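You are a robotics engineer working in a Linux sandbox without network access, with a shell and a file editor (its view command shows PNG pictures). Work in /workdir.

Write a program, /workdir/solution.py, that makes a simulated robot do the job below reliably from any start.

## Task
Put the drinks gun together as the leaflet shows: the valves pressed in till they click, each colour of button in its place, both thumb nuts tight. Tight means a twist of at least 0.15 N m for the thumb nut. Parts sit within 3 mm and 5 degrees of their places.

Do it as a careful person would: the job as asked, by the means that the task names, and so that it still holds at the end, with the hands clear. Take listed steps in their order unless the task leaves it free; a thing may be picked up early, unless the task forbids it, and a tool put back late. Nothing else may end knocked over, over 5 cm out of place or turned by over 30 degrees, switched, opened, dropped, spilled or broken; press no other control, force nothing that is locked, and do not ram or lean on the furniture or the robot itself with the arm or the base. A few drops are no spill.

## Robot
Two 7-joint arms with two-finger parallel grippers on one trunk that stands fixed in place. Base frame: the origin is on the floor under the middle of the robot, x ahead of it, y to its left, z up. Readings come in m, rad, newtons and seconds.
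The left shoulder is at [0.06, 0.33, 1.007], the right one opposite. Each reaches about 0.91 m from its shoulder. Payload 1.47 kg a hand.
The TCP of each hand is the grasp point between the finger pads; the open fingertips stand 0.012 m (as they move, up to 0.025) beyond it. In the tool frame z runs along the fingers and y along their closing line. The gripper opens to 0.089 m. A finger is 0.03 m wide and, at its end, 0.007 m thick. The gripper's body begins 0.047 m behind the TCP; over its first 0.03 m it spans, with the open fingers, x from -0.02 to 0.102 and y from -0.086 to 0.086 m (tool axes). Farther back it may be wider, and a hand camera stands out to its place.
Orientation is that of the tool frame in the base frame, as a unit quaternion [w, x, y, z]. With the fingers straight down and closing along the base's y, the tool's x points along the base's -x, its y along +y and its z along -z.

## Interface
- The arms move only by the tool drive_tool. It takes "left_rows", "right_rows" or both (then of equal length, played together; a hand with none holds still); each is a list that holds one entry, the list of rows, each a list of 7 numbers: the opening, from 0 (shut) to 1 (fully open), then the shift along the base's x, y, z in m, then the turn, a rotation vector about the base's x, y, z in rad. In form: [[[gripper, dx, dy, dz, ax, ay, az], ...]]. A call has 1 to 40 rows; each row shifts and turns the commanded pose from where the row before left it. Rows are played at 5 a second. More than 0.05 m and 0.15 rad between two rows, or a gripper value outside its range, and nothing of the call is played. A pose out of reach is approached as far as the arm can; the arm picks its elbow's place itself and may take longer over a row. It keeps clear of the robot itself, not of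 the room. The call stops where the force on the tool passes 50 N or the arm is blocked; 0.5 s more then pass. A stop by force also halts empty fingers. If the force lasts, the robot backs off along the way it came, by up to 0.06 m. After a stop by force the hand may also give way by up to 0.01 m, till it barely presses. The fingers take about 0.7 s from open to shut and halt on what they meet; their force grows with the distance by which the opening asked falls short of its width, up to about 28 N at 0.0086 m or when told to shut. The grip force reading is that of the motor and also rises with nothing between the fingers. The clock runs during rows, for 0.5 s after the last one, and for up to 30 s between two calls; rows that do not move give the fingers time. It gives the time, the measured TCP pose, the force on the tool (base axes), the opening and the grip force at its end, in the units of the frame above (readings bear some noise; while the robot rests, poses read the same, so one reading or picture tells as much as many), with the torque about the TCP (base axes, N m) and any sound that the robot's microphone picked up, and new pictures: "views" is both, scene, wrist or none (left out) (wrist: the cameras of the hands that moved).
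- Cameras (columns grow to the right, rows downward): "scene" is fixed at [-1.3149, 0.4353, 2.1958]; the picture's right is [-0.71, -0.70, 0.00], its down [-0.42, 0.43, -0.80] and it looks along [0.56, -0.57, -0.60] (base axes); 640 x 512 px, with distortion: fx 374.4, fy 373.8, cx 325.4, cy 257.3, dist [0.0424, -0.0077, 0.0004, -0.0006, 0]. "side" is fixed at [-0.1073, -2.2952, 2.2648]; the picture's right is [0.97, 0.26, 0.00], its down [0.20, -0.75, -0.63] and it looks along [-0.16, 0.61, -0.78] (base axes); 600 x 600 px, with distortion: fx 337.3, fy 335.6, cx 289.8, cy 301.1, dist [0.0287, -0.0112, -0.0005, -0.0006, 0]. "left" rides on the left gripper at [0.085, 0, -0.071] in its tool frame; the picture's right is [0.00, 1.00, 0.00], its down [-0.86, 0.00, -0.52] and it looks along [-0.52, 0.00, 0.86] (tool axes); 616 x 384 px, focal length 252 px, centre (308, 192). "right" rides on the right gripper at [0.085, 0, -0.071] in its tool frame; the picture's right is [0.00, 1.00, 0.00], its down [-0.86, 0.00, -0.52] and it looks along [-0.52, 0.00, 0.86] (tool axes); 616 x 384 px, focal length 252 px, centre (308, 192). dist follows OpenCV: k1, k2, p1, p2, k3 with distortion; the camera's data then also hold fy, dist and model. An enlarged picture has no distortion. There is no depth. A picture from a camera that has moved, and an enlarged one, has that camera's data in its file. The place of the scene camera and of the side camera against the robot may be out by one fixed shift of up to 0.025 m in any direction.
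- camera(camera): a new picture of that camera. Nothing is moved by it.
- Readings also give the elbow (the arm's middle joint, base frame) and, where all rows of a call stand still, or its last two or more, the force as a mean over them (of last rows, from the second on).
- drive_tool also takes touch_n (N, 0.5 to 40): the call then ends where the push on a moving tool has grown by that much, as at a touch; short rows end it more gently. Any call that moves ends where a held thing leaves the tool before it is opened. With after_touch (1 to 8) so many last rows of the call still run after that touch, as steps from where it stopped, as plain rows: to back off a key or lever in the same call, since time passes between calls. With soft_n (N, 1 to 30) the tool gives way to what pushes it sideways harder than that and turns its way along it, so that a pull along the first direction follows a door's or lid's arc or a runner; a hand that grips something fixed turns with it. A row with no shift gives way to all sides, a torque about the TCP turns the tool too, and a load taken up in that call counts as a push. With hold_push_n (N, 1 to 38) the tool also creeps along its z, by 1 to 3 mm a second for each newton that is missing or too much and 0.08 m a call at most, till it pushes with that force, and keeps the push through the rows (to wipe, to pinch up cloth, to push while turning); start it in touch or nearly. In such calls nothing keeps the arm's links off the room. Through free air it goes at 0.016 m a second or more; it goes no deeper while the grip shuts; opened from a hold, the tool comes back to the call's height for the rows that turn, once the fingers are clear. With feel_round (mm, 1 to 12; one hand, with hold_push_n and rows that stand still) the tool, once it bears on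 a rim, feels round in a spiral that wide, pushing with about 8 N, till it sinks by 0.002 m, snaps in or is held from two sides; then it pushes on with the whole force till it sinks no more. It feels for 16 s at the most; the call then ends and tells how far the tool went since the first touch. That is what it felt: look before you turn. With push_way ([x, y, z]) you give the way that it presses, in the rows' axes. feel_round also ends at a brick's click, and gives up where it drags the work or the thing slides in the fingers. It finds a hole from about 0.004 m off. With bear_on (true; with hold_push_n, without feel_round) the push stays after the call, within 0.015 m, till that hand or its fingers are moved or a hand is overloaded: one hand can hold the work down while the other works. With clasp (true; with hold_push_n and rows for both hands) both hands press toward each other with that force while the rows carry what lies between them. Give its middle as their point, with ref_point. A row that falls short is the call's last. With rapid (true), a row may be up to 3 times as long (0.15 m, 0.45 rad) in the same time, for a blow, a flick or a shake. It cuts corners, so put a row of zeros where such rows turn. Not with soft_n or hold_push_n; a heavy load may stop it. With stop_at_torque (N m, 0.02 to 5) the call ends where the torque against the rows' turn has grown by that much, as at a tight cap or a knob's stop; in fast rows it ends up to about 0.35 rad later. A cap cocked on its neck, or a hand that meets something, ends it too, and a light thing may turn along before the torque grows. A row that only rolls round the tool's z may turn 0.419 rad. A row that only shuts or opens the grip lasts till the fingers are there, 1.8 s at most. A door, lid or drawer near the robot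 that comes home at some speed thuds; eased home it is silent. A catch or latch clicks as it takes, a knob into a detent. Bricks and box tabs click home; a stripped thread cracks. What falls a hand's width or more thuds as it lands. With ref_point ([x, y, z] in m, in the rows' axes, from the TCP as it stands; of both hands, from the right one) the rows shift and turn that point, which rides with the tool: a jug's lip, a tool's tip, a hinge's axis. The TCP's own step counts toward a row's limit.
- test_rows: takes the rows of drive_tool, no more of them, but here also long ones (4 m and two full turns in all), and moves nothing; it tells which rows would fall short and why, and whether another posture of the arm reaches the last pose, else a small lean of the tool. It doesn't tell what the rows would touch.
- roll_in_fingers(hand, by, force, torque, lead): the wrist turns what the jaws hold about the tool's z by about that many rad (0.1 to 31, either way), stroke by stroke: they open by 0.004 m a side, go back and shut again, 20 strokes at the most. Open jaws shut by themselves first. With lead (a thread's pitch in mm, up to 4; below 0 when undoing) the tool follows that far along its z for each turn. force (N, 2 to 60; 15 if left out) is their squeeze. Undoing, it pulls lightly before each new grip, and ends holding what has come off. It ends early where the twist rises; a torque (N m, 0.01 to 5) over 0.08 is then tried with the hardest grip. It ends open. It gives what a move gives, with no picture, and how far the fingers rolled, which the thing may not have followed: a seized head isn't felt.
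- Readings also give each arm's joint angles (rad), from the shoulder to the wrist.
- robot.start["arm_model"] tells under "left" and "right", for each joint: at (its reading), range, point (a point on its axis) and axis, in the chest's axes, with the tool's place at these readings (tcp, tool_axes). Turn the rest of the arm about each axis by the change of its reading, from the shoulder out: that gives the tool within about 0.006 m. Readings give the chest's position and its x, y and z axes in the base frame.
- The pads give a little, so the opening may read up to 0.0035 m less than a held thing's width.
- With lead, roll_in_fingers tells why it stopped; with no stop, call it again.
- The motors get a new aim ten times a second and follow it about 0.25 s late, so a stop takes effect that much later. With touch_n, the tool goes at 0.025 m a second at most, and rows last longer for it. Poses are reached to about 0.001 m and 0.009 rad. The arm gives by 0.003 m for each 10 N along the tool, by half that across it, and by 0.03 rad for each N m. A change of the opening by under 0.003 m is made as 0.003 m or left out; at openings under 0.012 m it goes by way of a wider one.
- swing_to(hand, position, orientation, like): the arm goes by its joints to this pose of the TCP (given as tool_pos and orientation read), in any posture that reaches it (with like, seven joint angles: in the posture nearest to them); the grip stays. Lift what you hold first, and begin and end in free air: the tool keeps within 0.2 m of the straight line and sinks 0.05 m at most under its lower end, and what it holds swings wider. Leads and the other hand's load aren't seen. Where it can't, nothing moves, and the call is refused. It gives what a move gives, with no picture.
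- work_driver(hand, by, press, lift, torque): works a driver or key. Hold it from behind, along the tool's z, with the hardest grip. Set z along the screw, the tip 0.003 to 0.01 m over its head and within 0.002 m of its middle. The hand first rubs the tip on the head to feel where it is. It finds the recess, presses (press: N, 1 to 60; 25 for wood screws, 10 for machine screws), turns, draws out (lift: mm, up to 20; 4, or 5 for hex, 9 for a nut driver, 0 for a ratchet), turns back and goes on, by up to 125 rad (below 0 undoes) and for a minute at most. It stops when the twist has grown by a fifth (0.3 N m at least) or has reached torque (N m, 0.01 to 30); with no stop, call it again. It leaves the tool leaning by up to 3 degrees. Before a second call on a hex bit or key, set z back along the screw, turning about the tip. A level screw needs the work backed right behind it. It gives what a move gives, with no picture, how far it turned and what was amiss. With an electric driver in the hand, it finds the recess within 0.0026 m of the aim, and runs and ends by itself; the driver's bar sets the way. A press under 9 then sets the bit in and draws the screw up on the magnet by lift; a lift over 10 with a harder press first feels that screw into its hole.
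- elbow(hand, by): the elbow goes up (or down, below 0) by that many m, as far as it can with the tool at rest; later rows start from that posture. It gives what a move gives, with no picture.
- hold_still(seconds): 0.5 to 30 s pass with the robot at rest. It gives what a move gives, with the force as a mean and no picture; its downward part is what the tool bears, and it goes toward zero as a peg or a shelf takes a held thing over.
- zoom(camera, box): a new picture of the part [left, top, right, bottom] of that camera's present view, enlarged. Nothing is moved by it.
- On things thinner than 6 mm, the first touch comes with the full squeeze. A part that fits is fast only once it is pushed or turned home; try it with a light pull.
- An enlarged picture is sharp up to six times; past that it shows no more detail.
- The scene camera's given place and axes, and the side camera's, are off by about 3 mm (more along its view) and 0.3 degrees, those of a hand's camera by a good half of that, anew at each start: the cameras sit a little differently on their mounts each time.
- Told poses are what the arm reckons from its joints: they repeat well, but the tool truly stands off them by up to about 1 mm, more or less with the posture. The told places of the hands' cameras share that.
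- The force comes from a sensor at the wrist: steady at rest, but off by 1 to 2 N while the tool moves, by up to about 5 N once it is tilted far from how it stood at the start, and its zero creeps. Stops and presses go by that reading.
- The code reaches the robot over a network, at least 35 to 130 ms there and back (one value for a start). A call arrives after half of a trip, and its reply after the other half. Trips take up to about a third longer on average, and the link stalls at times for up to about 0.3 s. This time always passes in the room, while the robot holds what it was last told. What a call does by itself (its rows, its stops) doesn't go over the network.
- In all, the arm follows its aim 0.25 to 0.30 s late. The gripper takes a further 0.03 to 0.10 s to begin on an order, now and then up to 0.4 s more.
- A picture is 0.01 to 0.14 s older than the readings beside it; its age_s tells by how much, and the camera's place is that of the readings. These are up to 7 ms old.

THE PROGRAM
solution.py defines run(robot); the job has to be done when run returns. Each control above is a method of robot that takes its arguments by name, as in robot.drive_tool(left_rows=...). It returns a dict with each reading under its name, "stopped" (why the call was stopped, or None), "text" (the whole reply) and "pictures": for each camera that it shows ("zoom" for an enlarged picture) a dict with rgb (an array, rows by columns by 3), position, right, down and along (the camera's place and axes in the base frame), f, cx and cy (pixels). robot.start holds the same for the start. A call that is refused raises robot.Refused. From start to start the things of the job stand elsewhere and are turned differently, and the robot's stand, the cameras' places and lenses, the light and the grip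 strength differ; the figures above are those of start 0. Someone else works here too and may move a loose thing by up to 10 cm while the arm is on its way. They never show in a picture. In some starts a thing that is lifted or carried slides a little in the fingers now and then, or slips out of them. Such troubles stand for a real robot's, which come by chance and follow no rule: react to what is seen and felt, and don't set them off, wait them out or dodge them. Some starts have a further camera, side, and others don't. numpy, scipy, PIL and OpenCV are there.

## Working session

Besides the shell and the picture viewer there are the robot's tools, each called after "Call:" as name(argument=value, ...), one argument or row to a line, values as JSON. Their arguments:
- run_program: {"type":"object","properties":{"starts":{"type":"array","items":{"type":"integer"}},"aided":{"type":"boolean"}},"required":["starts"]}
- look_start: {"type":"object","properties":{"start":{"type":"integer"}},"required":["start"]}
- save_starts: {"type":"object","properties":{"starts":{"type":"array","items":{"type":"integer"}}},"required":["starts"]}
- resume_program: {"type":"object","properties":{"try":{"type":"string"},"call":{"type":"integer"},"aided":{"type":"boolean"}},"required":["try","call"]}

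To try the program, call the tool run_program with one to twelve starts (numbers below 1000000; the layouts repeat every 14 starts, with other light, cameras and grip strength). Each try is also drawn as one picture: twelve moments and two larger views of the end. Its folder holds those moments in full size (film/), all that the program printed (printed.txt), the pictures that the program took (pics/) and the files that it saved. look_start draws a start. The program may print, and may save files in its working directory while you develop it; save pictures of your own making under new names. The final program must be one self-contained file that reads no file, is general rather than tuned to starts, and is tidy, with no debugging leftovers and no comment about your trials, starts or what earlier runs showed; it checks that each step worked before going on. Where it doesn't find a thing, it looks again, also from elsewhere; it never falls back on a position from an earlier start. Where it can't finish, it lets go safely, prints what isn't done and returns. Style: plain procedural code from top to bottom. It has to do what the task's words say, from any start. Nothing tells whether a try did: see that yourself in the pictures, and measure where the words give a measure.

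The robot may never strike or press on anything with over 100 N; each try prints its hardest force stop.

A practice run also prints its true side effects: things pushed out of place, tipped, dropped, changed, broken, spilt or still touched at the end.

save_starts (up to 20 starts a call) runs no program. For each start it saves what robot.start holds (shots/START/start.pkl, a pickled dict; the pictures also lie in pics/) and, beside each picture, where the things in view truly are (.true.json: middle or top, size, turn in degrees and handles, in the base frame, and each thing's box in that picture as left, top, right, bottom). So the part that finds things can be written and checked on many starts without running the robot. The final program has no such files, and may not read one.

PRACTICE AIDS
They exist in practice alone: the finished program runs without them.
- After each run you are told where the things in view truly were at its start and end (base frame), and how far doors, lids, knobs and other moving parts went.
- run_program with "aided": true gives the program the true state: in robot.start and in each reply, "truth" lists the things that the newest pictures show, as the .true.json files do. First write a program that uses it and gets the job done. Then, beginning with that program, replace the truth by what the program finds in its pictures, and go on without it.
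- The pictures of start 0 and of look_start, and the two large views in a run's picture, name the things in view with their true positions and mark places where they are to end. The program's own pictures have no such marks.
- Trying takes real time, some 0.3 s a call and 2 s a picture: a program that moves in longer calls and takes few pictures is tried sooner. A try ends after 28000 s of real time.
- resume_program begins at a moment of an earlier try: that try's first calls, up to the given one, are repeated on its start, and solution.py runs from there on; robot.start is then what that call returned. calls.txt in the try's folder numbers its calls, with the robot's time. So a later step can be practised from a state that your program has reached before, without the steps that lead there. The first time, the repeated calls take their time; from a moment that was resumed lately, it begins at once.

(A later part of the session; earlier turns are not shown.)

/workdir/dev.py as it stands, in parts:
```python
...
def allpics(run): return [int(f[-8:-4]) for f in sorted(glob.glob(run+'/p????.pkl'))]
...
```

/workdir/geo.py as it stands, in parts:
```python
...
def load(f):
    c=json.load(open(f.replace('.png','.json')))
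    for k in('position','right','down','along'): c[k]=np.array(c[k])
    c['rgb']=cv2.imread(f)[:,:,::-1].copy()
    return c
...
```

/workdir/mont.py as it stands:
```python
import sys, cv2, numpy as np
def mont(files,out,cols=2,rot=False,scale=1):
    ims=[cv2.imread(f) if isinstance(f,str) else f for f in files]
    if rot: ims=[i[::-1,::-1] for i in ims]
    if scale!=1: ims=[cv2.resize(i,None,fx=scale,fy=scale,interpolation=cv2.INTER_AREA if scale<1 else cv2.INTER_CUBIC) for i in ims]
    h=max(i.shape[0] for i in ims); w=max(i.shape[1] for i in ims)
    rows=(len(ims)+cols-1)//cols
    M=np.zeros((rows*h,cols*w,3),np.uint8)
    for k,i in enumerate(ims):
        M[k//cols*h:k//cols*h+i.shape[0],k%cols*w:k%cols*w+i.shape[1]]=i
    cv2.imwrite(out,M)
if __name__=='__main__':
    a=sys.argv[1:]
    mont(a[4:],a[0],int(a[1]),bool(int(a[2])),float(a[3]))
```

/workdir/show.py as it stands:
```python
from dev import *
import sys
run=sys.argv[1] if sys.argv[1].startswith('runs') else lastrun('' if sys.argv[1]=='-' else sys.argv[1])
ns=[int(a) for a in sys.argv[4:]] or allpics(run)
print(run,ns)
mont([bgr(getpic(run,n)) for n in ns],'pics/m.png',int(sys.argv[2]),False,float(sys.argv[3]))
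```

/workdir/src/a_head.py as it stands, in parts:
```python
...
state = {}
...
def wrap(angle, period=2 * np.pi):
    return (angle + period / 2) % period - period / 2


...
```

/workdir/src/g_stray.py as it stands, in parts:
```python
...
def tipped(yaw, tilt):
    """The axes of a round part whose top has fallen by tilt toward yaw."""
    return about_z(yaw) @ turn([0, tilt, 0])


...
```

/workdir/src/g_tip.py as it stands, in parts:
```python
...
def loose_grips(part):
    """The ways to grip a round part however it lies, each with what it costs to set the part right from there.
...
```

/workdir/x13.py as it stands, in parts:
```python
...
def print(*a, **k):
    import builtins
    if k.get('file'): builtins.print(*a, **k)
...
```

```bash
cd /workdir; for n in 12 13 2; do echo == $n; ./L runs/027_start$n | grep -E "DROP|TROUBLE|REGRIP|locate|FAILED" | cut -c1-160 | awk '!/locate/ || $(NF-3)>0.38'; done
```

```text
== 12
[52] DROP valve 9 16
[53] TROUBLE valve dropped
[79] locate valve [718.71 73.94 734.88] [710.99 74.62 734.55] [-1. -0.09 0.01] 0.422 gap -1.397 False
[151] locate valve [719.86 73.72 734.88] [710.88 73.19 735.33] [-1. -0.1 -0.02] 0.451 gap -0.509 False
[201] REGRIP valve left 24.03 yaw -1.58 tilt 0.25 0.25 axis [0.1 0.99 0.05] 2 0.031 0.044
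[221] locate valve [521.2 65.76 736.97] [520.31 66.24 734.99] [-0.94 -0.35 0.04] 0.473 gap -1.493 False
[222] REGRIP valve left 3.425 yaw 0.354 tilt 1.2 -0.328 axis [-0.32 -0. -0.95] 2 0.01 0.023
[242] locate valve [670.12 216.46 751.79] [671.74 214.19 743.96] [0. 0. 1.] 0.573 gap -0.407 False
[351] DROP valve 0 8
[352] TROUBLE valve dropped
[378] locate valve [ 699.39 -136.59 734.88] [ 702.1 -130.18 734.04] [0.34 0.94 0.01] 0.536 gap -1.879 False
[384] locate blue button [620.76 -45.43 734.88] [622.35 -47.84 736.5 ] [0. 0. 1.] 0.576 gap -0.876 False
[386] REGRIP valve left 27.206 yaw 6.458 tilt 1.2 1.2 axis [ 0.19 -0.87 0.46] 2 0.032 0.045
[393] TROUBLE valve the part slipped out of the fingers
[419] locate valve [ 691.21 -130.41 734.88] [ 694.97 -126.57 734.52] [ 0.73 0.68 -0.04] 0.512 gap -1.32 False
[425] locate red button [ 666.95 -134.42 734.88] [ 671.46 -134.41 736.46] [ 0. -0. 1.] 0.677 gap -0.914 False
[429] REGRIP valve right 27.46 yaw 6.615 tilt 0.0 0.0 axis [ 0.91 -0.41 0.04] 2 0.023 0.036
[449] locate valve [ 645.87 -184.53 736.58] [ 646.47 -186.21 736.49] [ 0.97 0.24 -0.02] 0.493 gap 0.654 False
[450] REGRIP valve right 12.25 yaw 0.245 tilt 0.0 0.016 axis [1. 0. 0.02] 2 0.014 0.027
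[470] locate valve [ 645.6 -184.74 736.85] [ 644.21 -185.56 735.81] [ 0.97 0.24 -0.04] 0.483 gap -0.03 False
[471] REGRIP valve right 12.25 yaw 0.24 tilt 0.0 0.038 axis [1. 0. 0.04] 2 0.014 0.027
[491] locate valve [ 646.39 -184.7 736.48] [ 645.88 -185.48 735.38] [ 0.97 0.24 -0.02] 0.484 gap -0.454 False
[492] REGRIP valve right 12.25 yaw 0.246 tilt 0.0 0.016 axis [1. 0. 0.02] 2 0.014 0.027
[512] locate valve [ 646.07 -184.84 735.62] [ 645.72 -185.79 734.95] [ 0.97 0.25 -0.01] 0.494 gap -0.88 False
[513] REGRIP valve right 12.25 yaw 0.248 tilt 0.0 0.011 axis [1. 0. 0.01] 2 0.014 0.027
[533] locate valve [ 646.18 -184.63 735.99] [ 645.4 -184.96 736.16] [ 0.97 0.25 -0.04] 0.447 gap 0.315 False
[534] REGRIP valve right 12.25 yaw 0.257 tilt 0.0 0.038 axis [1. 0. 0.04] 2 0.014 0.027
[554] locate valve [ 645.95 -184.79 736.16] [ 645.17 -185.63 736.77] [ 0.97 0.25 -0.02] 0.499 gap 0.931 False
[554] TROUBLE valve no hand has the room and the reach to take it and put it in
[579] REGRIP valve right 15.25 yaw 0.251 tilt 0.0 0.021 axis [ 1. -0. 0.02] 2 0.014 0.027
[599] locate valve [ 645.74 -183.78 735.97] [ 645.61 -184.73 736.22] [ 0.97 0.25 -0.01] 0.514 gap 0.391 False
[600] REGRIP valve right 12.25 yaw 0.249 tilt 0.0 0.012 axis [ 1. -0. 0.01] 2 0.014 0.027
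[620] locate valve [ 645.67 -183.5 735.84] [ 644.46 -184.36 735.49] [ 0.98 0.22 -0.02] 0.511 gap -0.34 False
[621] REGRIP valve right 12.25 yaw 0.222 tilt 0.0 0.015 axis [1. 0. 0.02] 2 0.014 0.027
[641] locate valve [ 646.26 -184.17 735.24] [ 646.19 -184.5 735.4 ] [ 0.97 0.24 -0. ] 0.48 gap -0.43 False
[642] REGRIP valve right 12.25 yaw 0.238 tilt 0.0 0.001 axis [ 1. -0. 0.] 2 0.014 0.027
[662] locate valve [ 646.13 -184.19 735.53] [ 645.21 -185.17 736.06] [ 0.98 0.22 -0.02] 0.502 gap 0.226 False
[663] REGRIP valve right 12.25 yaw 0.223 tilt 0.0 0.023 axis [ 1. -0. 0.02] 2 0.014 0.027
[683] locate valve [ 645.35 -183.84 735.97] [ 645.14 -184.75 736.07] [ 0.97 0.25 -0.02] 0.489 gap 0.233 False
[684] REGRIP valve right 12.25 yaw 0.256 tilt 0.0 0.024 axis [1. 0. 0.02] 2 0.014 0.027
[704] locate valve [ 646.27 -183.44 735.41] [ 645.86 -184.33 735.38] [ 0.97 0.23 -0.01] 0.506 gap -0.446 False
[704] FAILED valve
== 13
[80] DROP valve 3 15
[81] TROUBLE valve dropped
[107] locate valve [392.71 525.59 736.28] [392.03 527.99 744.59] [-0. -0. 1.] 0.595 gap -1.185 False
[153] DROP valve 3 13
[154] TROUBLE valve dropped
[180] locate valve [396.65 537.84 736.28] [395.91 539.61 744.36] [-0. -0. 1.] 0.613 gap -1.404 False
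[232] DROP valve 9 15
[233] TROUBLE valve dropped
[547] DROP valve 8 12
[548] TROUBLE valve dropped
[583] locate valve [499.12 534.05 809.89] [496.89 535.71 814.44] [ 0. -0. 1.] 0.65 gap -4.979 False
[857] TROUBLE valve it is nowhere to be seen
[1002] TROUBLE valve it is nowhere to be seen
[1163] TROUBLE valve it is nowhere to be seen
[1297] TROUBLE valve it is nowhere to be seen
[1439] TROUBLE valve it is nowhere to be seen
[1576] TROUBLE valve it is nowhere to be seen
[1721] TROUBLE valve it is nowhere to be seen
[1721] FAILED valve
== 2
[52] DROP valve 9 16
[53] TROUBLE valve dropped
[79] locate valve [691.24 71.18 735.78] [689.84 73.46 735.96] [-0.73 -0.68 -0.04] 0.434 gap -0.784 False
[127] locate nut [691.3 241.1 735.78] [684.96 235.07 741.09] [-0. -0. 1.] 0.588 gap 0.33 False
[153] locate valve [691.48 72.09 735.78] [690.14 74.32 736.62] [-0.73 -0.68 0. ] 0.429 gap -0.994 False
[199] REGRIP valve left 30.906 yaw 1.591 tilt -0.2 -0.2 axis [-0.65 -0.74 0.17] 2 0.03 0.043
[219] TROUBLE valve it did not stay where it was set down
[244] locate valve [688.37 -36.59 735.78] [685.74 -31.26 738.18] [-0.39 0.92 0.07] 0.501 gap 0.069 False
[250] locate retainer [749.75 23.2 819.73] [754.11 13.29 798.98] [-0.04 0.07 1. ] 0.497 gap -9.153 False
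[256] locate retainer [749.86 4.48 819.73] [754.96 16.01 802.31] [0.02 0.07 1. ] 0.499 gap -5.193 False
[274] locate retainer [735.06 30.22 774.73] [749.45 -1.22 762.51] [-0. -0.66 0.76] 0.491 gap -10.286 False
[288] locate retainer [ 791.79 -114.88 744.73] [ 791.69 -115.78 749.54] [0. 0. 1.] 0.414 gap -4.946 False
[322] locate retainer [756.9 13.54 819.73] [753.73 13.77 799.93] [-0.09 0.08 0.99] 0.484 gap -10.099 False
[328] locate retainer [ 792.32 -103.91 774.73] [ 792.73 -115.5 749.54] [0. 0. 1.] 0.478 gap -4.918 False
[334] locate retainer [ 790.16 -125.46 774.73] [ 790.53 -115.44 747.03] [-0.12 -0.06 0.99] 0.427 gap -4.96 False
[340] locate retainer [ 792.06 -122.26 744.73] [ 791.84 -115.47 749.23] [0. 0. 1.] 0.42 gap -4.999 False
[364] locate retainer [750.79 13.66 774.73] [753.23 13.72 802.65] [-0.05 -0.05 1. ] 0.446 gap -5.664 False
[366] REGRIP valve right 16.545 yaw 4.906 tilt 0.0 0.073 axis [-1. 0. -0.07] 2 0.014 0.027
[386] locate valve [ 570.54 -133.99 736.65] [ 573.62 -132.31 736.46] [-0.92 -0.4 -0.04] 0.449 gap -0.283 False
[387] REGRIP valve right 4.983 yaw 0.41 tilt 1.2 -0.35 axis [-0.4 0. -0.92] 2 0.01 0.023
[407] locate valve [ 520.71 -133.09 746.32] [ 521.68 -133.9 744.78] [-0. 0. 1.] 0.609 gap -0.54 False
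[480] DROP valve 0 8
[481] TROUBLE valve dropped
[509] locate valve [769.59 -31.83 735.78] [766.83 -38.28 736.75] [-0.3 -0.9 -0.32] 0.521 gap -2.642 False
[515] locate retainer [749.65 4.38 819.73] [754.85 16.31 802.54] [0.03 0.05 1. ] 0.523 gap -4.986 False
[521] locate retainer [749.88 25.57 819.73] [754.27 13.84 799.89] [-0.03 0.04 1. ] 0.511 gap -7.501 False
[533] locate retainer [762.57 0.53 774.73] [753.82 16.24 798.84] [-0.07 -0.02 1. ] 0.438 gap -9.653 False
[547] locate retainer [ 791.56 -115.37 744.73] [ 791.75 -115.72 748.77] [-0. -0. 1.] 0.424 gap -4.994 False
[553] locate retainer [ 784.61 -112.35 774.73] [ 791.19 -115.71 746.11] [-0.11 0.01 0.99] 0.462 gap -4.907 False
[587] locate retainer [756.85 13.92 819.73] [753.89 15.14 801.48] [-0.04 0.05 1. ] 0.517 gap -6.631 False
[593] locate retainer [ 792.45 -104.3 774.73] [ 789.88 -115.2 747.33] [-0.15 -0.06 0.99] 0.436 gap -4.996 False
[599] locate retainer [ 794.06 -116.03 744.73] [ 790.02 -115.28 746.76] [-0.13 -0.01 0.99] 0.419 gap -4.942 False
[605] locate retainer [ 788.84 -126.51 774.73] [ 792.28 -115.56 750.14] [0. 0. 1.] 0.465 gap -4.207 False
[611] locate retainer [801.65 -66.88 819.73] [795.85 -72.39 837.75] [-0. -0.79 0.62] 0.398 gap 35.724 False
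[617] locate retainer [748.96 13.28 774.73] [753.84 16.24 799.5 ] [-0.02 -0.07 1. ] 0.457 gap -7.975 False
[631] REGRIP valve right 20.822 yaw 1.248 tilt 0.95 0.627 axis [-0.81 -0. -0.59] 2 0.014 0.027
[651] locate valve [ 696.46 -185.36 739.13] [ 696.87 -185.21 736.21] [-0.98 0.17 0.02] 0.467 gap -0.87 False
[652] REGRIP valve right 5.186 yaw 6.109 tilt 1.1 -0.35 axis [-0.43 0. -0.9 ] 2 0.01 0.023
[672] locate valve [ 570.49 -135.57 745.19] [ 571.74 -135.37 745.45] [-0. -0. 1.] 0.636 gap 0.037 False
[716] DROP valve 2 8
[717] TROUBLE valve dropped
[757] locate valve [750.41 6.84 817.46] [761.21 9.13 809.29] [-0.79 -0.61 0.03] 0.616 gap -3.256 False
[759] REGRIP valve left 39.961 yaw -1.226 tilt 0.75 0.75 axis [0.25 0.95 0.19] 2 0.032 0.04
[765] TROUBLE valve the fingers did not shut on it
[821] locate valve [754.21 7.41 817.46] [761.84 13.05 810.19] [-0.42 -0.91 0.02] 0.586 gap -3.065 False
[823] REGRIP valve left 26.851 yaw -0.124 tilt 0.75 0.75 axis [-0.21 0.95 -0.23] 2 0.032 0.045
[829] TROUBLE valve the fingers did not shut on it
[893] locate valve [758.23 8.54 817.46] [770.08 9.67 810.33] [-0.86 -0.52 -0.02] 0.522 gap -3.251 False
[897] REGRIP valve left 34.705 yaw -1.344 tilt 1.2 1.2 axis [0.09 0.95 0.3 ] 2 0.032 0.045
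[903] TROUBLE valve the fingers did not shut on it
[957] locate valve [752.07 12.83 816.45] [760.76 18.28 810.28] [-0.68 -0.73 0.01] 0.553 gap -3.151 False
[959] REGRIP valve right 28.452 yaw -0.431 tilt 0.95 0.95 axis [-0.17 0.95 -0.26] 2 0.032 0.045
[965] TROUBLE valve the fingers did not shut on it
[1023] locate valve [753.35 11.65 816.45] [754.24 28.92 804. ] [ 0. -0. 1.] 0.627 gap -10.952 True
[1077] locate valve [756.57 8.15 816.45] [763.27 14.72 811.07] [-0.74 -0.67 0.02] 0.589 gap -3.146 False
[1079] REGRIP valve right 35.38 yaw -0.525 tilt 1.2 1.2 axis [-0.09 0.95 -0.3 ] 2 0.032 0.045
[1085] TROUBLE valve the fingers did not shut on it
[1137] locate valve [753.5 11.49 817.46] [754.34 28.73 803.75] [ 0. -0. 1.] 0.594 gap -10.662 True
[1197] locate valve [755.95 8.03 817.46] [764.35 11.41 810.99] [-0.93 -0.37 0.01] 0.542 gap -3.142 False
[1199] REGRIP valve right 32.26 yaw 1.423 tilt 1.2 1.2 axis [-0.17 -0.87 -0.47] 2 0.032 0.045
[1206] TROUBLE valve the part slipped out of the fingers
[1206] FAILED valve
```

```bash
cd /workdir; ./L runs/027_start2 | awk -F'[][]' '$2>=195 && $2<=245' | grep -v still | cut -c1-260
```

```text
[195] locate valve [ 912.08 -346.5 735.78] [ 909.34 -359.89 743.34] [ 0.02 0.76 -0.66] 0.113 gap -0.267 False
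[196] TRUTH red bu[0.649, -0.148, 0.738]t0y-98.0 yellow[0.566, -0.196, 0.738]t0y-73.0 green [0.606, -0.048, 0.738]t0y-119.0 orange[0.554, -0.078, 0.738]t0y-68.0 white [0.638, -0.108, 0.738]t0y-73.0 blue b[0.697, -0.11, 0.738]t0y-84.0 retain[0.719, 0.119, 0.744
[197] drive r 4 t 293.8 [ 834.2 -215.9 958.2] F [0.0, 0.1, 0.3] M [0.01, 0.0, 0.0] w 88.8 0.0 
[198] swing r 0 t 296.8 [ 359.5 -380. 1036.9] F [-0.2, 0.0, -0.2] M [0.02, -0.09, 0.01] w 88.8 0.2 
[199] test ['every row is in reach', "{'every row is in reach': ''}"]
[199] REGRIP valve left 30.906 yaw 1.591 tilt -0.2 -0.2 axis [-0.65 -0.74 0.17] 2 0.03 0.043
[200] test ['every row is in reach', "{'every row is in reach': ''}"]
[201] drive l 17 t 301.1 [690.2 74. 799.8] F [0.62, -0.31, -0.64] M [-0.03, 0.02, 0.01] w 43.2 0.1 
[202] measure valve [0. 0.51 0. ] [701.14 84.57 737.39] 0.408
[203] drive l 2 t 302.4 [690.1 73.8 800.1] F [-0.3, -0.1, -0.3] M [-0.01, -0.03, 0.02] w 43.2 0.0 
[204] drive l 9 {'touch_n': 5} t 304.8 [689.7 73.9 760.4] F [0.0, -0.2, 0.1] M [0.03, 0.0, 0.03] w 43.2 0.1 
[205] drive l 1 t 310.4 [690. 75.4 760.9] F [0.21, 2.06, 0.54] M [0.09, -0.05, 0.01] w 23.2 27.7 
[206] drive l 7 t 312.5 [689.9 74.3 802.1] F [0.0, -0.4, -1.3] M [0.0, 0.02, 0.02] w 23.2 28.0 
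[207] test ['every row is in reach', "{'every row is in reach': ''}"]
[208] test ['every row is in reach', "{'every row is in reach': ''}"]
[209] drive l 18 t 317.5 [ 518.7 -135.1 800.7] F [0.06, -0.15, -0.42] M [0.02, 0.06, 0.01] w 0.0 20.7 
[210] drive l 4 t 318.9 [ 518.6 -134.9 769.8] F [0.43, -0.22, -0.32] M [0.01, 0.06, 0.02] w 0.0 21.5 
[211] drive l 11 {'touch_n': 2.0} t 321.7 [ 518.5 -134.6 756.8] F [0.4, -0.2, 0.1] M [0.0, 0.06, 0.01] w 0.0 21.0 stopped in row 11 (left hand): touch
[212] drive l 1 t 322.9 [ 518.5 -134.5 756.7] F [0.46, -0.11, 0.08] M [0.01, 0.08, 0.03] w 38.9 0.0 
[213] drive l 5 t 324.6 [ 518.2 -134.5 801.4] F [0.4, 0.0, -0.5] M [0.01, 0.07, 0.01] w 38.9 0.0 
[214] test ['every row is in reach', "{'every row is in reach': ''}"]
[215] drive l 9 t 327.2 [ 442.6 -132.5 820.6] F [-0.46, -0.37, -0.5] M [0.06, -0.05, 0.04] w 88.8 0.0 
[217] test ['every row is in reach', "{'every row is in reach': ''}"]
[218] drive l 6 t 329.4 [442.3 -2.6 820.4] F [-0.73, -0.1, -0.52] M [0.07, -0.08, 0.04] w 88.8 0.0 
[219] locate valve [ 519.11 -133.94 734.58] [ 537.86 -146.71 725.49] [-0.48 0.22 0.85] 0.024 gap -21.037 False
[219] TROUBLE valve it did not stay where it was set down
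[220] drive l 6 t 336.2 [441.4 -1.5 865.1] F [-0.4, 0.0, -0.4] M [0.0, -0.06, 0.0] w 88.8 0.1 
[221] test ['every row is in reach', "{'every row is in reach': ''}"]
[222] drive l 9 t 338.8 [ 653.1 -109.1 925. ] F [0.07, -0.59, -0.6] M [0.04, -0.11, 0.04] w 88.8 0.0 
[224] test ['every row is in reach', "{'every row is in reach': ''}"]
[225] drive l 7 t 341.1 [ 473.3 -109.1 925.2] F [-1.08, -0.15, -0.52] M [0.03, -0.08, 0.02] w 88.8 0.0 
[227] test ['every row is in reach', "{'every row is in reach': ''}"]
[228] drive l 8 t 343.6 [ 638. -164.7 814.6] F [0.27, -0.64, -0.48] M [0.05, -0.02, 0.04] w 88.8 0.0 
[230] test ['every row is in reach', "{'every row is in reach': ''}"]
[231] drive l 12 t 347.0 [637.6 195.5 815.2] F [-0.16, -0.45, -0.25] M [0.12, -0.05, 0.08] w 88.8 0.1 
[233] test ['every row is in reach', "{'every row is in reach': ''}"]
[234] drive l 8 t 349.5 [472.9 140.3 924.7] F [-0.84, -0.31, -0.43] M [0.0, -0.09, -0.01] w 88.8 0.0 
[236] test ['every row is in reach', "{'every row is in reach': ''}"]
[237] drive l 7 t 351.9 [653.1 140.7 924.4] F [-0.05, -0.51, -0.65] M [0.04, -0.11, 0.02] w 88.8 0.0 
[239] test ['every row is in reach', "{'every row is in reach': ''}"]
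[240] drive l 7 t 355.5 [611.9 -35.9 860.7] F [-0.23, -0.47, -0.66] M [0.04, -0.06, 0.01] w 88.8 0.0 
[242] test ['every row is in reach', "{'every row is in reach': ''}"]
[243] drive l 6 t 357.6 [ 611.5 -166.6 820.7] F [-0.3, -1.0, -0.58] M [0.09, -0.14, 0.03] w 88.8 0.1 
[244] locate valve [688.37 -36.59 735.78] [685.74 -31.26 738.18] [-0.39 0.92 0.07] 0.501 gap 0.069 False
[245] test ['every row is in reach', "{'every row is in reach': ''}"]
```

```bash
cd /workdir; ./L runs/027_start13 | grep -E "TRUTH|locate|PLAN|CHECK|TROUBLE|pressed|DROP" | awk -F'[][]' '$2>=225 && $2<=860' | cut -c1-330 | sed 's/TRUTH.*/TRUTH/' | head -90
```

```text
[232] DROP valve 9 15
[233] TROUBLE valve dropped
[259] locate valve [397.81 444.67 769.55] [395.13 458.73 779.43] [ 0.85 -0.53 -0.02] 0.149 gap -2.312 False
[265] locate valve [452.5 526.18 764.51] [464.1 528.03 746.71] [-0.67 -0.74 -0.09] 0.191 gap -10.944 False
[271] locate valve [516.48 524.31 741.32] [513.87 515.63 714.89] [ 0.6 -0.65 -0.47] 0.193 gap -27.039 False
[277] locate valve [631.28 286.62 736.28] [625.6 288.67 732.8 ] [ 0.7 0.69 -0.17] 0.106 gap -5.043 False
[283] locate valve [631.85 254.85 736.28] [640.06 260.51 751.1 ] [ 0.75 0.55 -0.36] 0.091 gap 10.571 False
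[289] locate valve [658.57 318.6 736.28] [666.07 326.93 729.44] [ 0.68 0.68 -0.28] 0.093 gap -9.971 False
[295] locate valve [588.23 554.64 776.61] [585.27 560.25 756.81] [-0.14 -0.02 0.99] 0.212 gap -9.556 False
[301] locate valve [498.58 476.73 795.77] [490.79 481.48 780.81] [-0.48 0.66 -0.57] 0.208 gap -7.394 False
[325] locate valve [592.73 555.75 752.41] [591.02 566.86 762.44] [-0.83 -0.56 -0.01] 0.198 gap -4.544 False
[331] locate valve [742.55 526.81 736.28] [745.16 536.6 726.19] [0.63 0.76 0.17] 0.216 gap -13.506 False
[337] locate valve [947.43 410.69 736.28] [942.84 413.32 734.88] [-0.73 0.66 -0.16] 0.098 gap -2.787 False
[343] locate valve [458.45 534.73 779.64] [473.01 536.13 777.27] [ 0.45 -0.05 -0.89] 0.208 gap -7.423 False
[349] locate valve [514.39 476.95 766.53] [495.77 477.06 778.89] [-0.07 0.31 -0.95] 0.17 gap -8.364 False
[355] locate valve [917.89 349.71 736.28] [919.93 333.4 726.38] [-0.75 -0.63 -0.21] 0.258 gap -12.016 False
[361] locate valve [457.28 771.69 736.28] [469.01 768.46 755.7 ] [-0.47 0.08 -0.88] 0.16 gap 9.501 False
[367] locate valve [819.09 475.87 736.28] [829.53 490.64 728.61] [ 0.64 0.65 -0.41] 0.09 gap -12.468 False
[368] TRUTH
[369] PLAN valve left cost 1.054 0.644 (0.65, 0, 0, 0) yaws -0.262 0.001
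[396] pressed True 0.771
[400] CHECKPOINT b4
[426] locate valve [395.01 409.6 805.86] [392.92 410.91 794.51] [0.61 0.72 0.32] 0.144 gap -9.8 False
[432] locate valve [660. 316.98 736.28] [650.98 312.33 728.22] [ 0.58 0.79 -0.22] 0.092 gap -10.278 False
[438] locate valve [516.32 523.62 741.32] [512.07 526.7 727.47] [-0.48 0.48 -0.74] 0.122 gap -17.538 False
[444] locate valve [460.58 538.44 759.47] [459.84 519.28 757.38] [ 0.24 -0.34 0.91] 0.219 gap -11.129 False
[450] locate valve [461.16 540.66 793.76] [463.59 529.2 788.63] [-0.68 -0.72 -0.12] 0.148 gap -6.156 False
[456] locate valve [552.84 208.1 736.28] [577.35 209.45 732.71] [ 0.67 -0.73 0.15] 0.087 gap -6.777 False
[462] locate valve [632.33 251.85 736.28] [626.03 258.49 737.44] [-0.69 0.72 0.01] 0.057 gap 0.0 False
[468] locate valve [565.48 192.48 736.28] [580.87 194.18 758.87] [-0.71 0.7 -0.07] 0.103 gap 21.625 False
[492] locate valve [726.79 538.9 736.28] [747.49 535.73 723.18] [0.68 0.71 0.18] 0.2 gap -16.774 False
[498] locate valve [691.77 571.96 736.28] [702.75 569.44 740.37] [0.64 0.73 0.22] 0.117 gap -0.155 False
[504] locate valve [712.25 554.61 736.28] [708.08 561.9 752.12] [-0.64 -0.75 -0.15] 0.222 gap 14.554 False
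[510] locate valve [452.88 512.26 767.54] [452.66 523.08 785.67] [ 0.66 -0.74 0.1 ] 0.184 gap -5.902 False
[516] locate valve [568.03 189.95 736.28] [575.92 208.7 736.84] [-0.7 0.71 0.06] 0.08 gap -1.358 False
[522] locate valve [606.62 236.93 736.28] [607.43 238.7 724.25] [ 0.67 -0.74 0.07] 0.111 gap -14.003 False
[531] locate valve [552.48 698.55 736.28] [545.7 706.3 729.31] [0.65 0.75 0.15] 0.125 gap -10.12 False
[537] locate valve [892.38 360.45 736.28] [908.23 344.77 735.74] [-0.53 -0.7 -0.48] 0.232 gap -6.225 False
[538] TRUTH
[539] PLAN valve left cost 0.611 0.502 (0.65, 0, 0, 0) yaws -0.262 0.526
[547] DROP valve 8 12
[548] TROUBLE valve dropped
[583] locate valve [499.12 534.05 809.89] [496.89 535.71 814.44] [ 0. -0. 1.] 0.65 gap -4.979 False
[589] locate valve [516.29 524.35 741.32] [513.38 516.96 712.35] [ 0.54 -0.56 -0.63] 0.19 gap -31.555 False
[606] locate valve [397.26 445.57 770.56] [407.21 449.69 751.25] [ 0.13 -0. -0.99] 0.198 gap -6.856 False
[612] locate valve [659.34 318.95 736.28] [663.21 333.11 720.58] [ 0.73 -0.68 -0.03] 0.075 gap -16.659 False
[618] locate valve [589.32 555.51 777.62] [580.75 555.67 777.86] [0.65 0.75 0.09] 0.188 gap -4.376 False
[624] locate valve [536.42 609.94 783.67] [542.56 609.16 772.41] [ 0.41 0.28 -0.87] 0.201 gap -9.037 False
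[630] locate valve [565.72 191.67 736.28] [573.14 191.23 717.06] [ 0.3 0.23 -0.92] 0.089 gap -29.4 False
[636] locate valve [460.45 771.43 736.28] [465.41 768.47 734.71] [-0.13 -0.07 0.99] 0.171 gap -11.881 False
[663] locate valve [539.81 617.28 770.56] [541.98 607.55 778.53] [0.44 0.4 0.8 ] 0.218 gap -9.682 False
[669] locate valve [516.36 478.92 765.52] [503.46 490.03 764.79] [-0.86 -0.51 -0.01] 0.138 gap -12.309 False
[675] locate valve [724.7 351.95 736.28] [724.43 376.32 719.57] [-0.7 0.7 0.15] 0.077 gap -19.879 False
[681] locate valve [743.41 525.98 736.28] [750.23 523.52 747.48] [-0.34 -0.31 -0.89] 0.226 gap 1.219 False
[687] locate valve [642.88 301.98 736.28] [635.72 297.04 728.34] [ 0.61 0.77 -0.16] 0.084 gap -9.331 False
[693] locate valve [438.65 406.47 741.32] [441.75 415.77 734.76] [-0.68 -0.71 -0.17] 0.175 gap -3.018 False
[699] locate valve [721.13 637.23 736.28] [725.16 657.49 741.51] [0.42 0.31 0.86] 0.092 gap -5.599 False
[705] locate valve [634.19 69.05 736.28] [628.64 52.09 746.11] [0.68 0.7 0.2 ] 0.135 gap 5.863 False
[706] TRUTH
[720] pressed True -0.129
[724] CHECKPOINT b5
[748] locate valve [513.91 173.81 736.28] [513.57 174.15 712.51] [-0. 0. -1.] 0.129 gap -33.341 False
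[754] locate valve [553.02 208.15 736.28] [574.7 207.28 731.95] [ 0.71 -0.69 0.18] 0.117 gap -7.897 False
[760] locate valve [565.37 192.92 736.28] [574.85 184.95 725.04] [-0.7 0.71 -0.07] 0.133 gap -12.208 False
[766] locate valve [394.49 410.03 805.86] [392.48 410.16 794.05] [0.65 0.72 0.25] 0.145 gap -9.965 False
[772] locate valve [657.81 321.27 736.28] [649.16 321.8 755.58] [-0.76 0.64 -0.15] 0.097 gap 18.083 False
[778] locate valve [579.06 204.7 736.28] [576.14 208.07 733.92] [ 0.69 -0.72 0.07] 0.106 gap -4.306 False
[784] locate valve [544.35 170.82 736.28] [561.27 160.68 716.59] [ 0.19 0.09 -0.98] 0.128 gap -29.84 False
[790] locate valve [723.87 354.26 736.28] [723.51 373.83 727.67] [-0.7 0.7 0.13] 0.094 gap -11.503 False
[814] locate valve [615.94 742.75 736.28] [614.1 735.9 759.22] [0.58 0.76 0.29] 0.092 gap 17.751 False
[820] locate valve [568.08 191.76 736.28] [580.45 193.44 758.88] [-0.7 0.71 -0.07] 0.106 gap 21.636 False
[826] locate valve [692.05 566.38 736.28] [703.62 557.48 754.32] [-0.23 0.47 -0.85] 0.121 gap 8.293 False
[832] locate valve [673.25 584. 736.28] [669.52 602.14 726.19] [0.62 0.74 0.26] 0.127 gap -14.84 False
[838] locate valve [505.3 804.1 736.28] [503.45 784.79 714.46] [-0.26 0.52 -0.82] 0.112 gap -31.277 False
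[844] locate valve [601.14 243.2 736.28] [614.57 238.08 751.74] [ 0.74 0.5 -0.46] 0.09 gap 9.928 False
[850] locate valve [452.63 512.85 765.52] [466.41 515.63 754.66] [-0.72 0.69 0. ] 0.193 gap -13.897 False
[856] locate valve [554.08 688.45 736.28] [547.59 703.22 735.85] [0.65 0.74 0.18] 0.12 gap -4.073 False
[857] TRUTH
[857] TROUBLE valve it is nowhere to be seen
```

```bash
cd /workdir; ./L runs/027_start2 | grep TRUTH | head -3 | cut -c1-900; ./L runs/027_start13 | grep TRUTH | sed -n 3,4p | cut -c1-900; python3 show.py runs/027_start2 3 1.0 77 79 202 223 226 244; cp pics/m.png pics/m1.png;  python3 - <<'E'
from dev import *
print([n for n in allpics('runs/027_start13') if 230<n<280])
E
```

```text
[196] TRUTH red bu[0.649, -0.148, 0.738]t0y-98.0 yellow[0.566, -0.196, 0.738]t0y-73.0 green [0.606, -0.048, 0.738]t0y-119.0 orange[0.554, -0.078, 0.738]t0y-68.0 white [0.638, -0.108, 0.738]t0y-73.0 blue b[0.697, -0.11, 0.738]t0y-84.0 retain[0.719, 0.119, 0.744]t0y-89.0 face p[0.792, -0.116, 0.747]t0y-91.0 valve [0.69, 0.074, 0.736]t90y133.0 valve [0.547, 0.166, 0.749]t0y-63.0 valve [0.566, 0.129, 0.749]t0y-63.0 valve [0.565, 0.222, 0.749]t0y-63.0 valve [0.584, 0.185, 0.749]t0y-63.0 valve [0.603, 0.148, 0.749]t0y-63.0 thumb [0.685, 0.235, 0.741]t0y-69.0 thumb [0.811, -0.186, 0.741]t0y-57.0
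[365] TRUTH red bu[0.649, -0.148, 0.738]t0y-98.0 yellow[0.566, -0.196, 0.738]t0y-73.0 green [0.606, -0.048, 0.738]t0y-119.0 orange[0.554, -0.078, 0.738]t0y-68.0 white [0.638, -0.108, 0.738]t0y-73.0 blue b[0.697, -0.11, 0.738]t0y-84.0 retain[0.678, 0.119, 0.732]t0y-68.0 face p[0.792, -0.116, 0.747]t0y-91.0 valve [0.685, -0.032, 0.739]t82y26.0 valve [0.547, 0.166, 0.749]t0y-63.0 valve [0.566, 0.129, 0.749]t0y-63.0 valve [0.565, 0.223, 0.749]t0y-63.0 valve [0.584, 0.185, 0.749]t0y-63.0 valve [0.603, 0.148, 0.749]t0y-63.0 thumb [0.685, 0.235, 0.741]t0y-69.0 thumb [0.811, -0.186, 0.741]t0y-57.0
[630] TRUTH red bu[0.649, -0.148, 0.738]t0y-98.0 yellow[0.566, -0.196, 0.738]t0y-73.0 green [0.606, -0.048, 0.738]t0y-119.0 orange[0.554, -0.078, 0.738]t0y-68.0 white [0.638, -0.108, 0.738]t0y-73.0 blue b[0.697, -0.11, 0.738]t0y-84.0 retain[0.678, 0.119, 0.732]t0y-68.0 face p[0.792, -0.116, 0.747]t0y-91.0 valve [0.779, 0.027, 0.804]t1y134.0 valve [0.766, -0.039, 0.738]t104y17.0 valve [0.779, 0.002, 0.804]t1y-79.0 valve [0.565, 0.223, 0.749]t0y-63.0 valve [0.584, 0.185, 0.749]t0y-63.0 valve [0.603, 0.148, 0.749]t0y-63.0 thumb [0.685, 0.235, 0.741]t0y-69.0 thumb [0.811, -0.186, 0.741]t0y-57.0
[368] TRUTH red bu[0.419, 0.322, 0.738]t0y-83.0 yellow[0.556, 0.368, 0.738]t0y-37.0 green [0.349, 0.376, 0.738]t0y-61.0 orange[0.541, 0.264, 0.738]t0y-75.0 white [0.518, 0.426, 0.738]t0y-28.0 blue b[0.482, 0.324, 0.738]t0y-56.0 retain[0.459, 0.623, 0.744]t0y-40.0 face p[0.618, 0.455, 0.747]t0y-45.0 valve [0.532, 0.571, 0.804]t0y-11.0 valve [0.55, 0.553, 0.803]t1y-45.0 valve [0.514, 0.553, 0.803]t2y-8.0 valve [0.501, 0.531, 0.741]t90y-109.0 valve [0.325, 0.543, 0.749]t0y-43.0 valve [0.356, 0.514, 0.749]t0y-43.0 thumb [0.299, 0.67, 0.741]t0y-24.0 thumb [0.666, 0.389, 0.741]t0y-40.0
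[538] TRUTH red bu[0.419, 0.322, 0.738]t0y-83.0 yellow[0.556, 0.368, 0.738]t0y-37.0 green [0.349, 0.376, 0.738]t0y-61.0 orange[0.541, 0.264, 0.738]t0y-75.0 white [0.518, 0.426, 0.738]t0y-28.0 blue b[0.482, 0.324, 0.738]t0y-56.0 retain[0.459, 0.623, 0.744]t0y-40.0 face p[0.618, 0.455, 0.747]t0y-45.0 valve [0.532, 0.571, 0.804]t0y-11.0 valve [0.549, 0.553, 0.803]t0y-45.0 valve [0.514, 0.553, 0.803]t1y-8.0 valve [0.501, 0.531, 0.741]t90y-109.0 valve [0.532, 0.535, 0.805]t1y-28.0 valve [0.356, 0.514, 0.749]t0y-43.0 thumb [0.299, 0.67, 0.741]t0y-24.0 thumb [0.666, 0.389, 0.741]t0y-40.0
runs/027_start2 [77, 79, 202, 223, 226, 244]
[238, 241, 244, 247, 250, 253, 256, 259, 262, 265, 268, 271, 274, 277]Traceback (most recent call last):
  File "/workdir/show.py", line 6, in <module>
    mont([bgr(getpic(run,n)) for n in ns],'pics/m.png',int(sys.argv[2]),False,float(sys.argv[3]))
              ~~~~~~^^^^^^^
  File "/workdir/dev.py", line 27, in getpic
    d=pickle.load(open(f'{run}/p{n:04d}.pkl','rb')); d['rgb']=cv2.imdecode(d['png'],1).astype(np.float32)
                  ~~~~^^^^^^^^^^^^^^^^^^^^^^^^^^^^
FileNotFoundError: [Errno 2] No such file or directory: 'runs/027_start2/p0077.pkl'
```

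```bash
cd /workdir; python3 show.py runs/027_start2 3 1.0 76 79 202 223 232 238; cp pics/m.png pics/m1.png; python3 show.py runs/027_start13 3 1.0 238 241 244 247 250 253
```

```text
runs/027_start2 [76, 79, 202, 223, 232, 238]
runs/027_start13 [238, 241, 244, 247, 250, 253]
```

View /workdir/pics/m1.png

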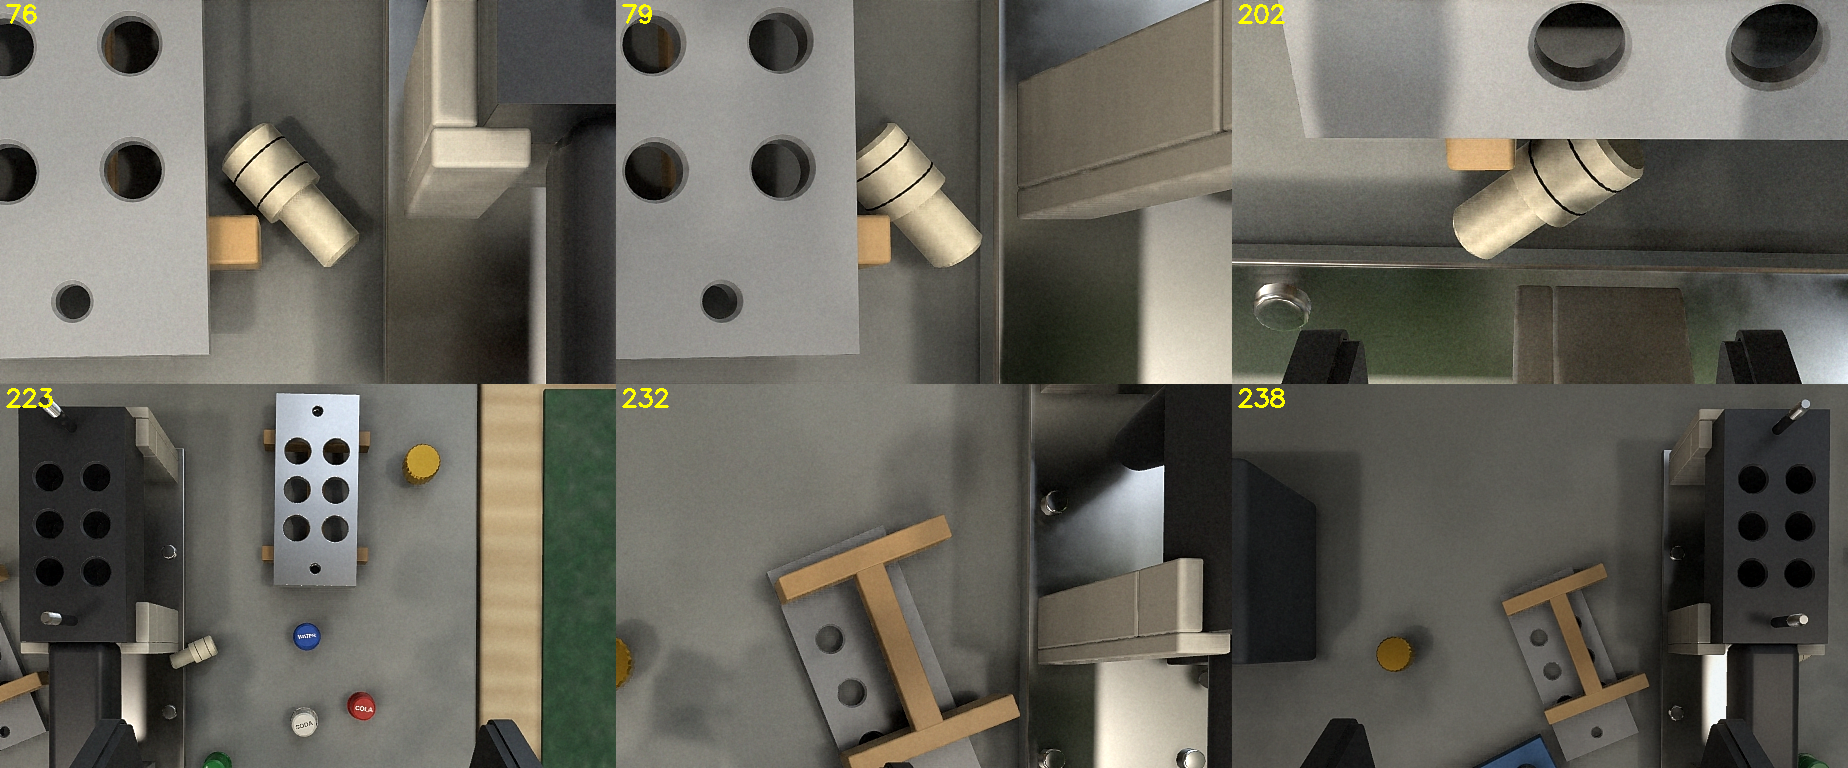

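View /workdir/pics/m.png

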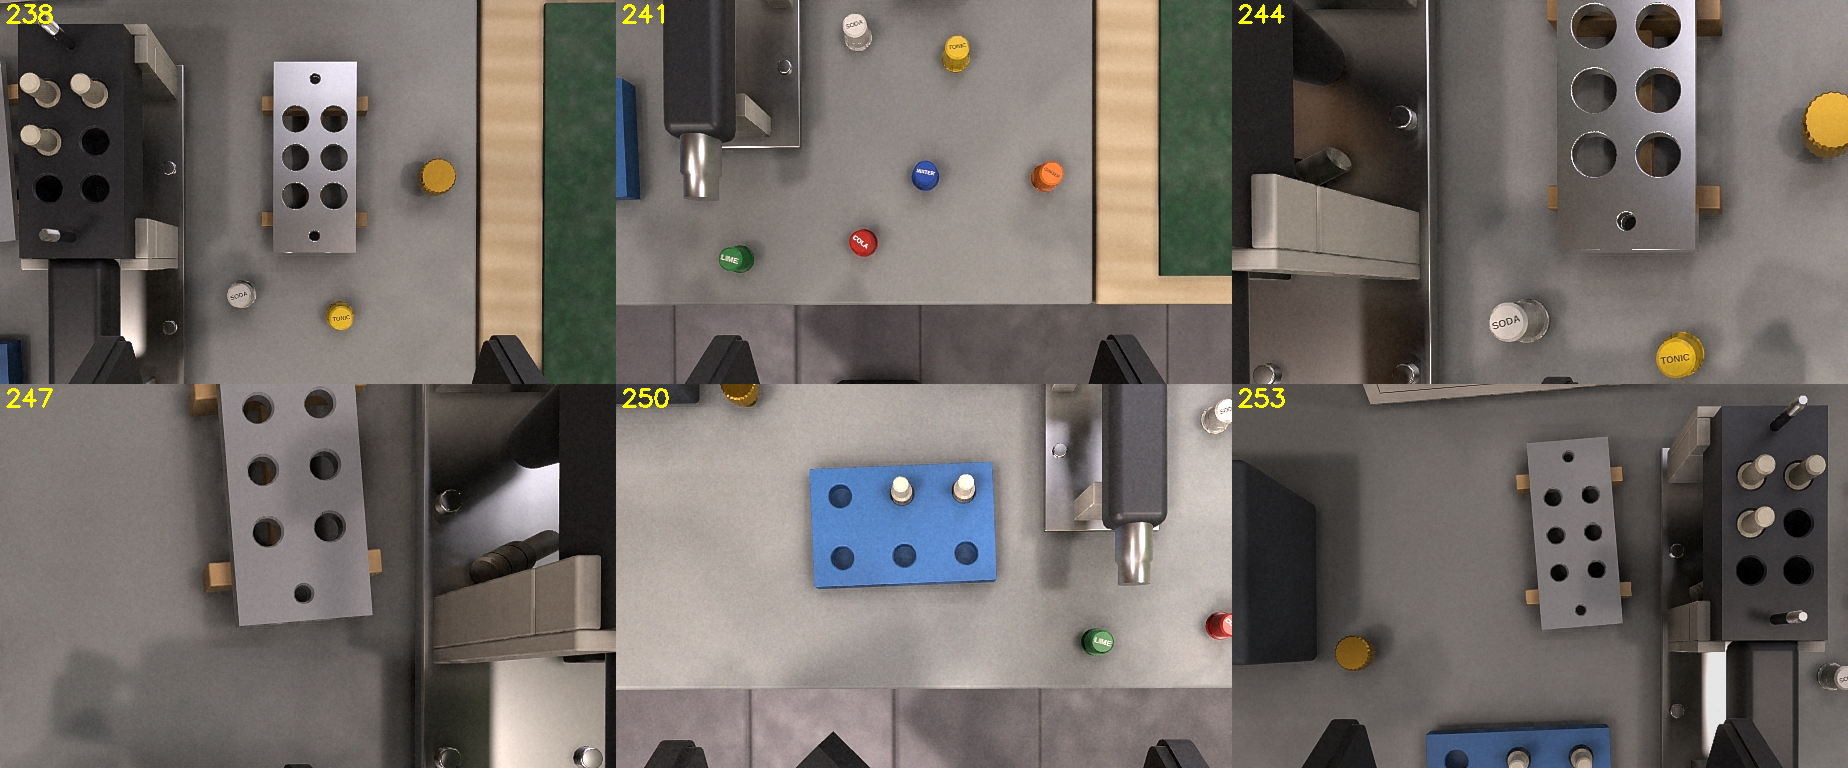

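```bash
cd /workdir; cat > t19.py <<'E'
from dev import *
state.update(pickle.load(open('runs/027_start3/hard582.pkl','rb')))
import time
reach_cost=lambda h,t:0.0
import dev
dev.reach_cost=reach_cost
for kind,tilt,h in (('valve',np.pi/2,0.007),('button',np.pi/2+0.094,0.0095),('nut',np.pi/2,0.0115),('nut',np.pi/2-0.41,0.0062),('button',np.pi,0.017),('nut',np.pi,0.022),('valve',np.pi,0.031)):
    part=dict(kind=kind,name=kind,pose=(np.array([0.55,0,0.73+h]),tipped(0,tilt)))
    t=time.time(); best={}
    for g in loose_grips(part):
        tl=round(float(np.arctan2(g["target"][1][2, 0], -g["target"][1][2, 2])),2)
        key=(round(float(wrap(g['yaw'])),2),tl)
        if g['cost']<best.get(key,(99,))[0]: best[key]=(round(float(g['cost']),1),round(float(g['end_tilt']),2),round(float(g['width']*1000),1))
    print(kind,round(tilt,2),time.time()-t,sorted(best.items(),key=lambda kv:kv[1])[:8])
E
python3 t19.py; ./L runs/027_start2 | awk -F'[][]' '$2>=757 && $2<=830' | grep -v -E "still|test|TRUTH" | cut -c1-200 | grep -E -A8 "REGRIP"; python3 show.py runs/027_start2 3 1.0 754 757 762 821 826 900
```

```text
valve 1.57 1.9238839149475098 [((-3.14, 1.2), (1.7, -0.35, 10.0)), ((-3.14, 1.1), (3.4, -0.35, 10.0)), ((2.93, 1.2), (4.9, -0.35, 10.0)), ((-2.93, 1.2), (4.9, -0.35, 10.0)), ((2.93, 1.1), (6.6, -0.35, 10.0)), ((-2.93, 1.1), (6.6, -0.35, 10.0)), ((0.0, 0.0), (12.0, 0.0, 14.0)), ((-3.14, 0.0), (12.0, 0.0, 14.0))]
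button 1.66 1.8590087890625 [((0.0, -0.2), (3.9, 1.2, 19.0)), ((-3.14, 1.2), (4.3, -0.35, 16.0)), ((-3.14, 1.1), (4.9, -0.35, 16.0)), ((0.21, -0.2), (7.0, 1.2, 19.0)), ((-0.21, -0.2), (7.0, 1.2, 19.0)), ((2.93, 1.2), (7.4, -0.35, 16.0)), ((-2.93, 1.2), (7.4, -0.35, 16.0)), ((2.93, 1.1), (8.0, -0.35, 16.0))]
nut 1.57 2.117037296295166 [((-3.14, 1.2), (0.2, -0.35, 23.0)), ((0.0, -0.35), (0.2, 1.2, 23.0)), ((-3.14, 1.1), (1.4, -0.35, 23.0)), ((0.0, -0.2), (2.0, 1.2, 23.0)), ((2.93, 1.2), (3.4, -0.35, 23.0)), ((-2.93, 1.2), (3.4, -0.35, 23.0)), ((0.21, -0.35), (3.4, 1.2, 23.0)), ((-0.21, -0.35), (3.4, 1.2, 23.0))]
nut 1.16 2.144847869873047 [((-3.14, 0.95), (0.0, -0.21, 23.0)), ((-3.14, 1.1), (0.0, -0.06, 23.0)), ((-3.14, 1.2), (0.0, 0.04, 23.0)), ((0.0, -0.2), (0.0, 0.96, 23.0)), ((0.0, 0.0), (0.0, 1.16, 23.0)), ((0.0, -0.35), (0.5, 0.81, 23.0)), ((-3.14, 0.75), (0.7, -0.35, 23.0)), ((0.0, 0.25), (2.5, 1.2, 23.0))]
button 3.14 3.702939748764038 [((0.42, -0.35), (15.5, 1.2, 18.9)), ((2.72, -0.35), (15.5, 1.2, 18.9)), ((-2.72, -0.35), (15.5, 1.2, 18.9)), ((-0.42, -0.35), (15.5, 1.2, 18.9)), ((0.0, -0.35), (15.5, 1.2, 19.0)), ((0.84, -0.35), (15.5, 1.2, 19.0)), ((1.26, -0.35), (15.5, 1.2, 19.0)), ((1.88, -0.35), (15.5, 1.2, 19.0))]
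nut 3.14 2.3392322063446045 [((0.0, -0.35), (14.7, 1.2, 13.4)), ((1.05, -0.35), (14.7, 1.2, 13.4)), ((2.09, -0.35), (14.7, 1.2, 13.4)), ((-3.14, -0.35), (14.7, 1.2, 13.4)), ((-2.09, -0.35), (14.7, 1.2, 13.4)), ((-1.05, -0.35), (14.7, 1.2, 13.4)), ((0.42, -0.35), (14.7, 1.2, 14.0)), ((0.63, -0.35), (14.7, 1.2, 14.0))]
valve 3.14 7.996480703353882 [((0.42, 1.2), (14.3, -0.35, 13.9)), ((1.47, 1.2), (14.3, -0.35, 13.9)), ((1.68, 1.2), (14.3, -0.35, 13.9)), ((2.72, 1.2), (14.3, -0.35, 13.9)), ((-2.72, 1.2), (14.3, -0.35, 13.9)), ((-1.68, 1.2), (14.3, -0.35, 13.9)), ((-1.47, 1.2), (14.3, -0.35, 13.9)), ((-0.42, 1.2), (14.3, -0.35, 13.9))]
[759] REGRIP valve left 39.961 yaw -1.226 tilt 0.75 0.75 axis [0.25 0.95 0.19] 2 0.032 0.04
[761] drive l 13 t 1157.7 [759.2 13.2 880.4] F [-0.01, -1.13, 0.01] M [0.05, 0.03, 0.02] w 40.5 0.1 
[762] measure valve [-0.25 -0.82 0. ] [773.21 17.79 812.73] 0.479
[763] drive l 2 t 1159.0 [759.3 13.2 880.4] F [-0.1, -0.9, 0.1] M [0.08, 0.03, 0.04] w 40.5 0.0 
[764] drive l 9 {'touch_n': 5} t 1161.4 [759.5 12.7 841.6] F [-0.2, -0.9, -0.2] M [0.05, 0.0, 0.05] w 40.5 0.0 
[765] drive l 1 t 1162.6 [759.4 11.1 842.2] F [-0.03, -1.44, 1.81] M [-0.01, -0.02, 0.06] w 0.0 22.1 
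[765] TROUBLE valve the fingers did not shut on it
[766] drive l 1 t 1164.0 [759.4 11.7 841.6] F [0.59, -1.79, 2.42] M [0.0, -0.04, 0.05] w 5.9 0.4 
[767] drive l 6 t 1165.8 [758.6 10.3 885.8] F [0.2, -0.9, -0.5] M [0.02, 0.02, 0.01] w 5.9 0.1 
--
[823] REGRIP valve left 26.851 yaw -0.124 tilt 0.75 0.75 axis [-0.21 0.95 -0.23] 2 0.032 0.045
[825] drive l 6 t 1245.6 [756.1 13.6 882.3] F [-0.32, -0.58, -0.25] M [0.08, -0.04, 0.09] w 45.6 0.0 
[826] measure valve [ 0.08 -0.65 0. ] [768.48 26.43 813.74] 0.478
[827] drive l 2 t 1246.8 [755.9 13.1 882.5] F [-0.3, -0.9, -0.6] M [0.08, -0.06, 0.09] w 45.6 0.0 
[828] drive l 9 {'touch_n': 5} t 1249.3 [756.5 12.3 842.4] F [-0.2, -0.4, -0.4] M [0.02, -0.03, 0.03] w 45.6 0.0 
[829] drive l 1 t 1250.5 [756.2 12.4 842.7] F [-0.36, -0.46, -0.12] M [0.05, -0.04, 0.05] w 0.0 22.6 
[829] TROUBLE valve the fingers did not shut on it
[830] drive l 1 t 1251.5 [756.2 12.5 842.8] F [-0.19, -0.66, -0.55] M [0.07, -0.05, 0.06] w 5.9 0.1 
runs/027_start2 [754, 757, 762, 821, 826, 900]
```

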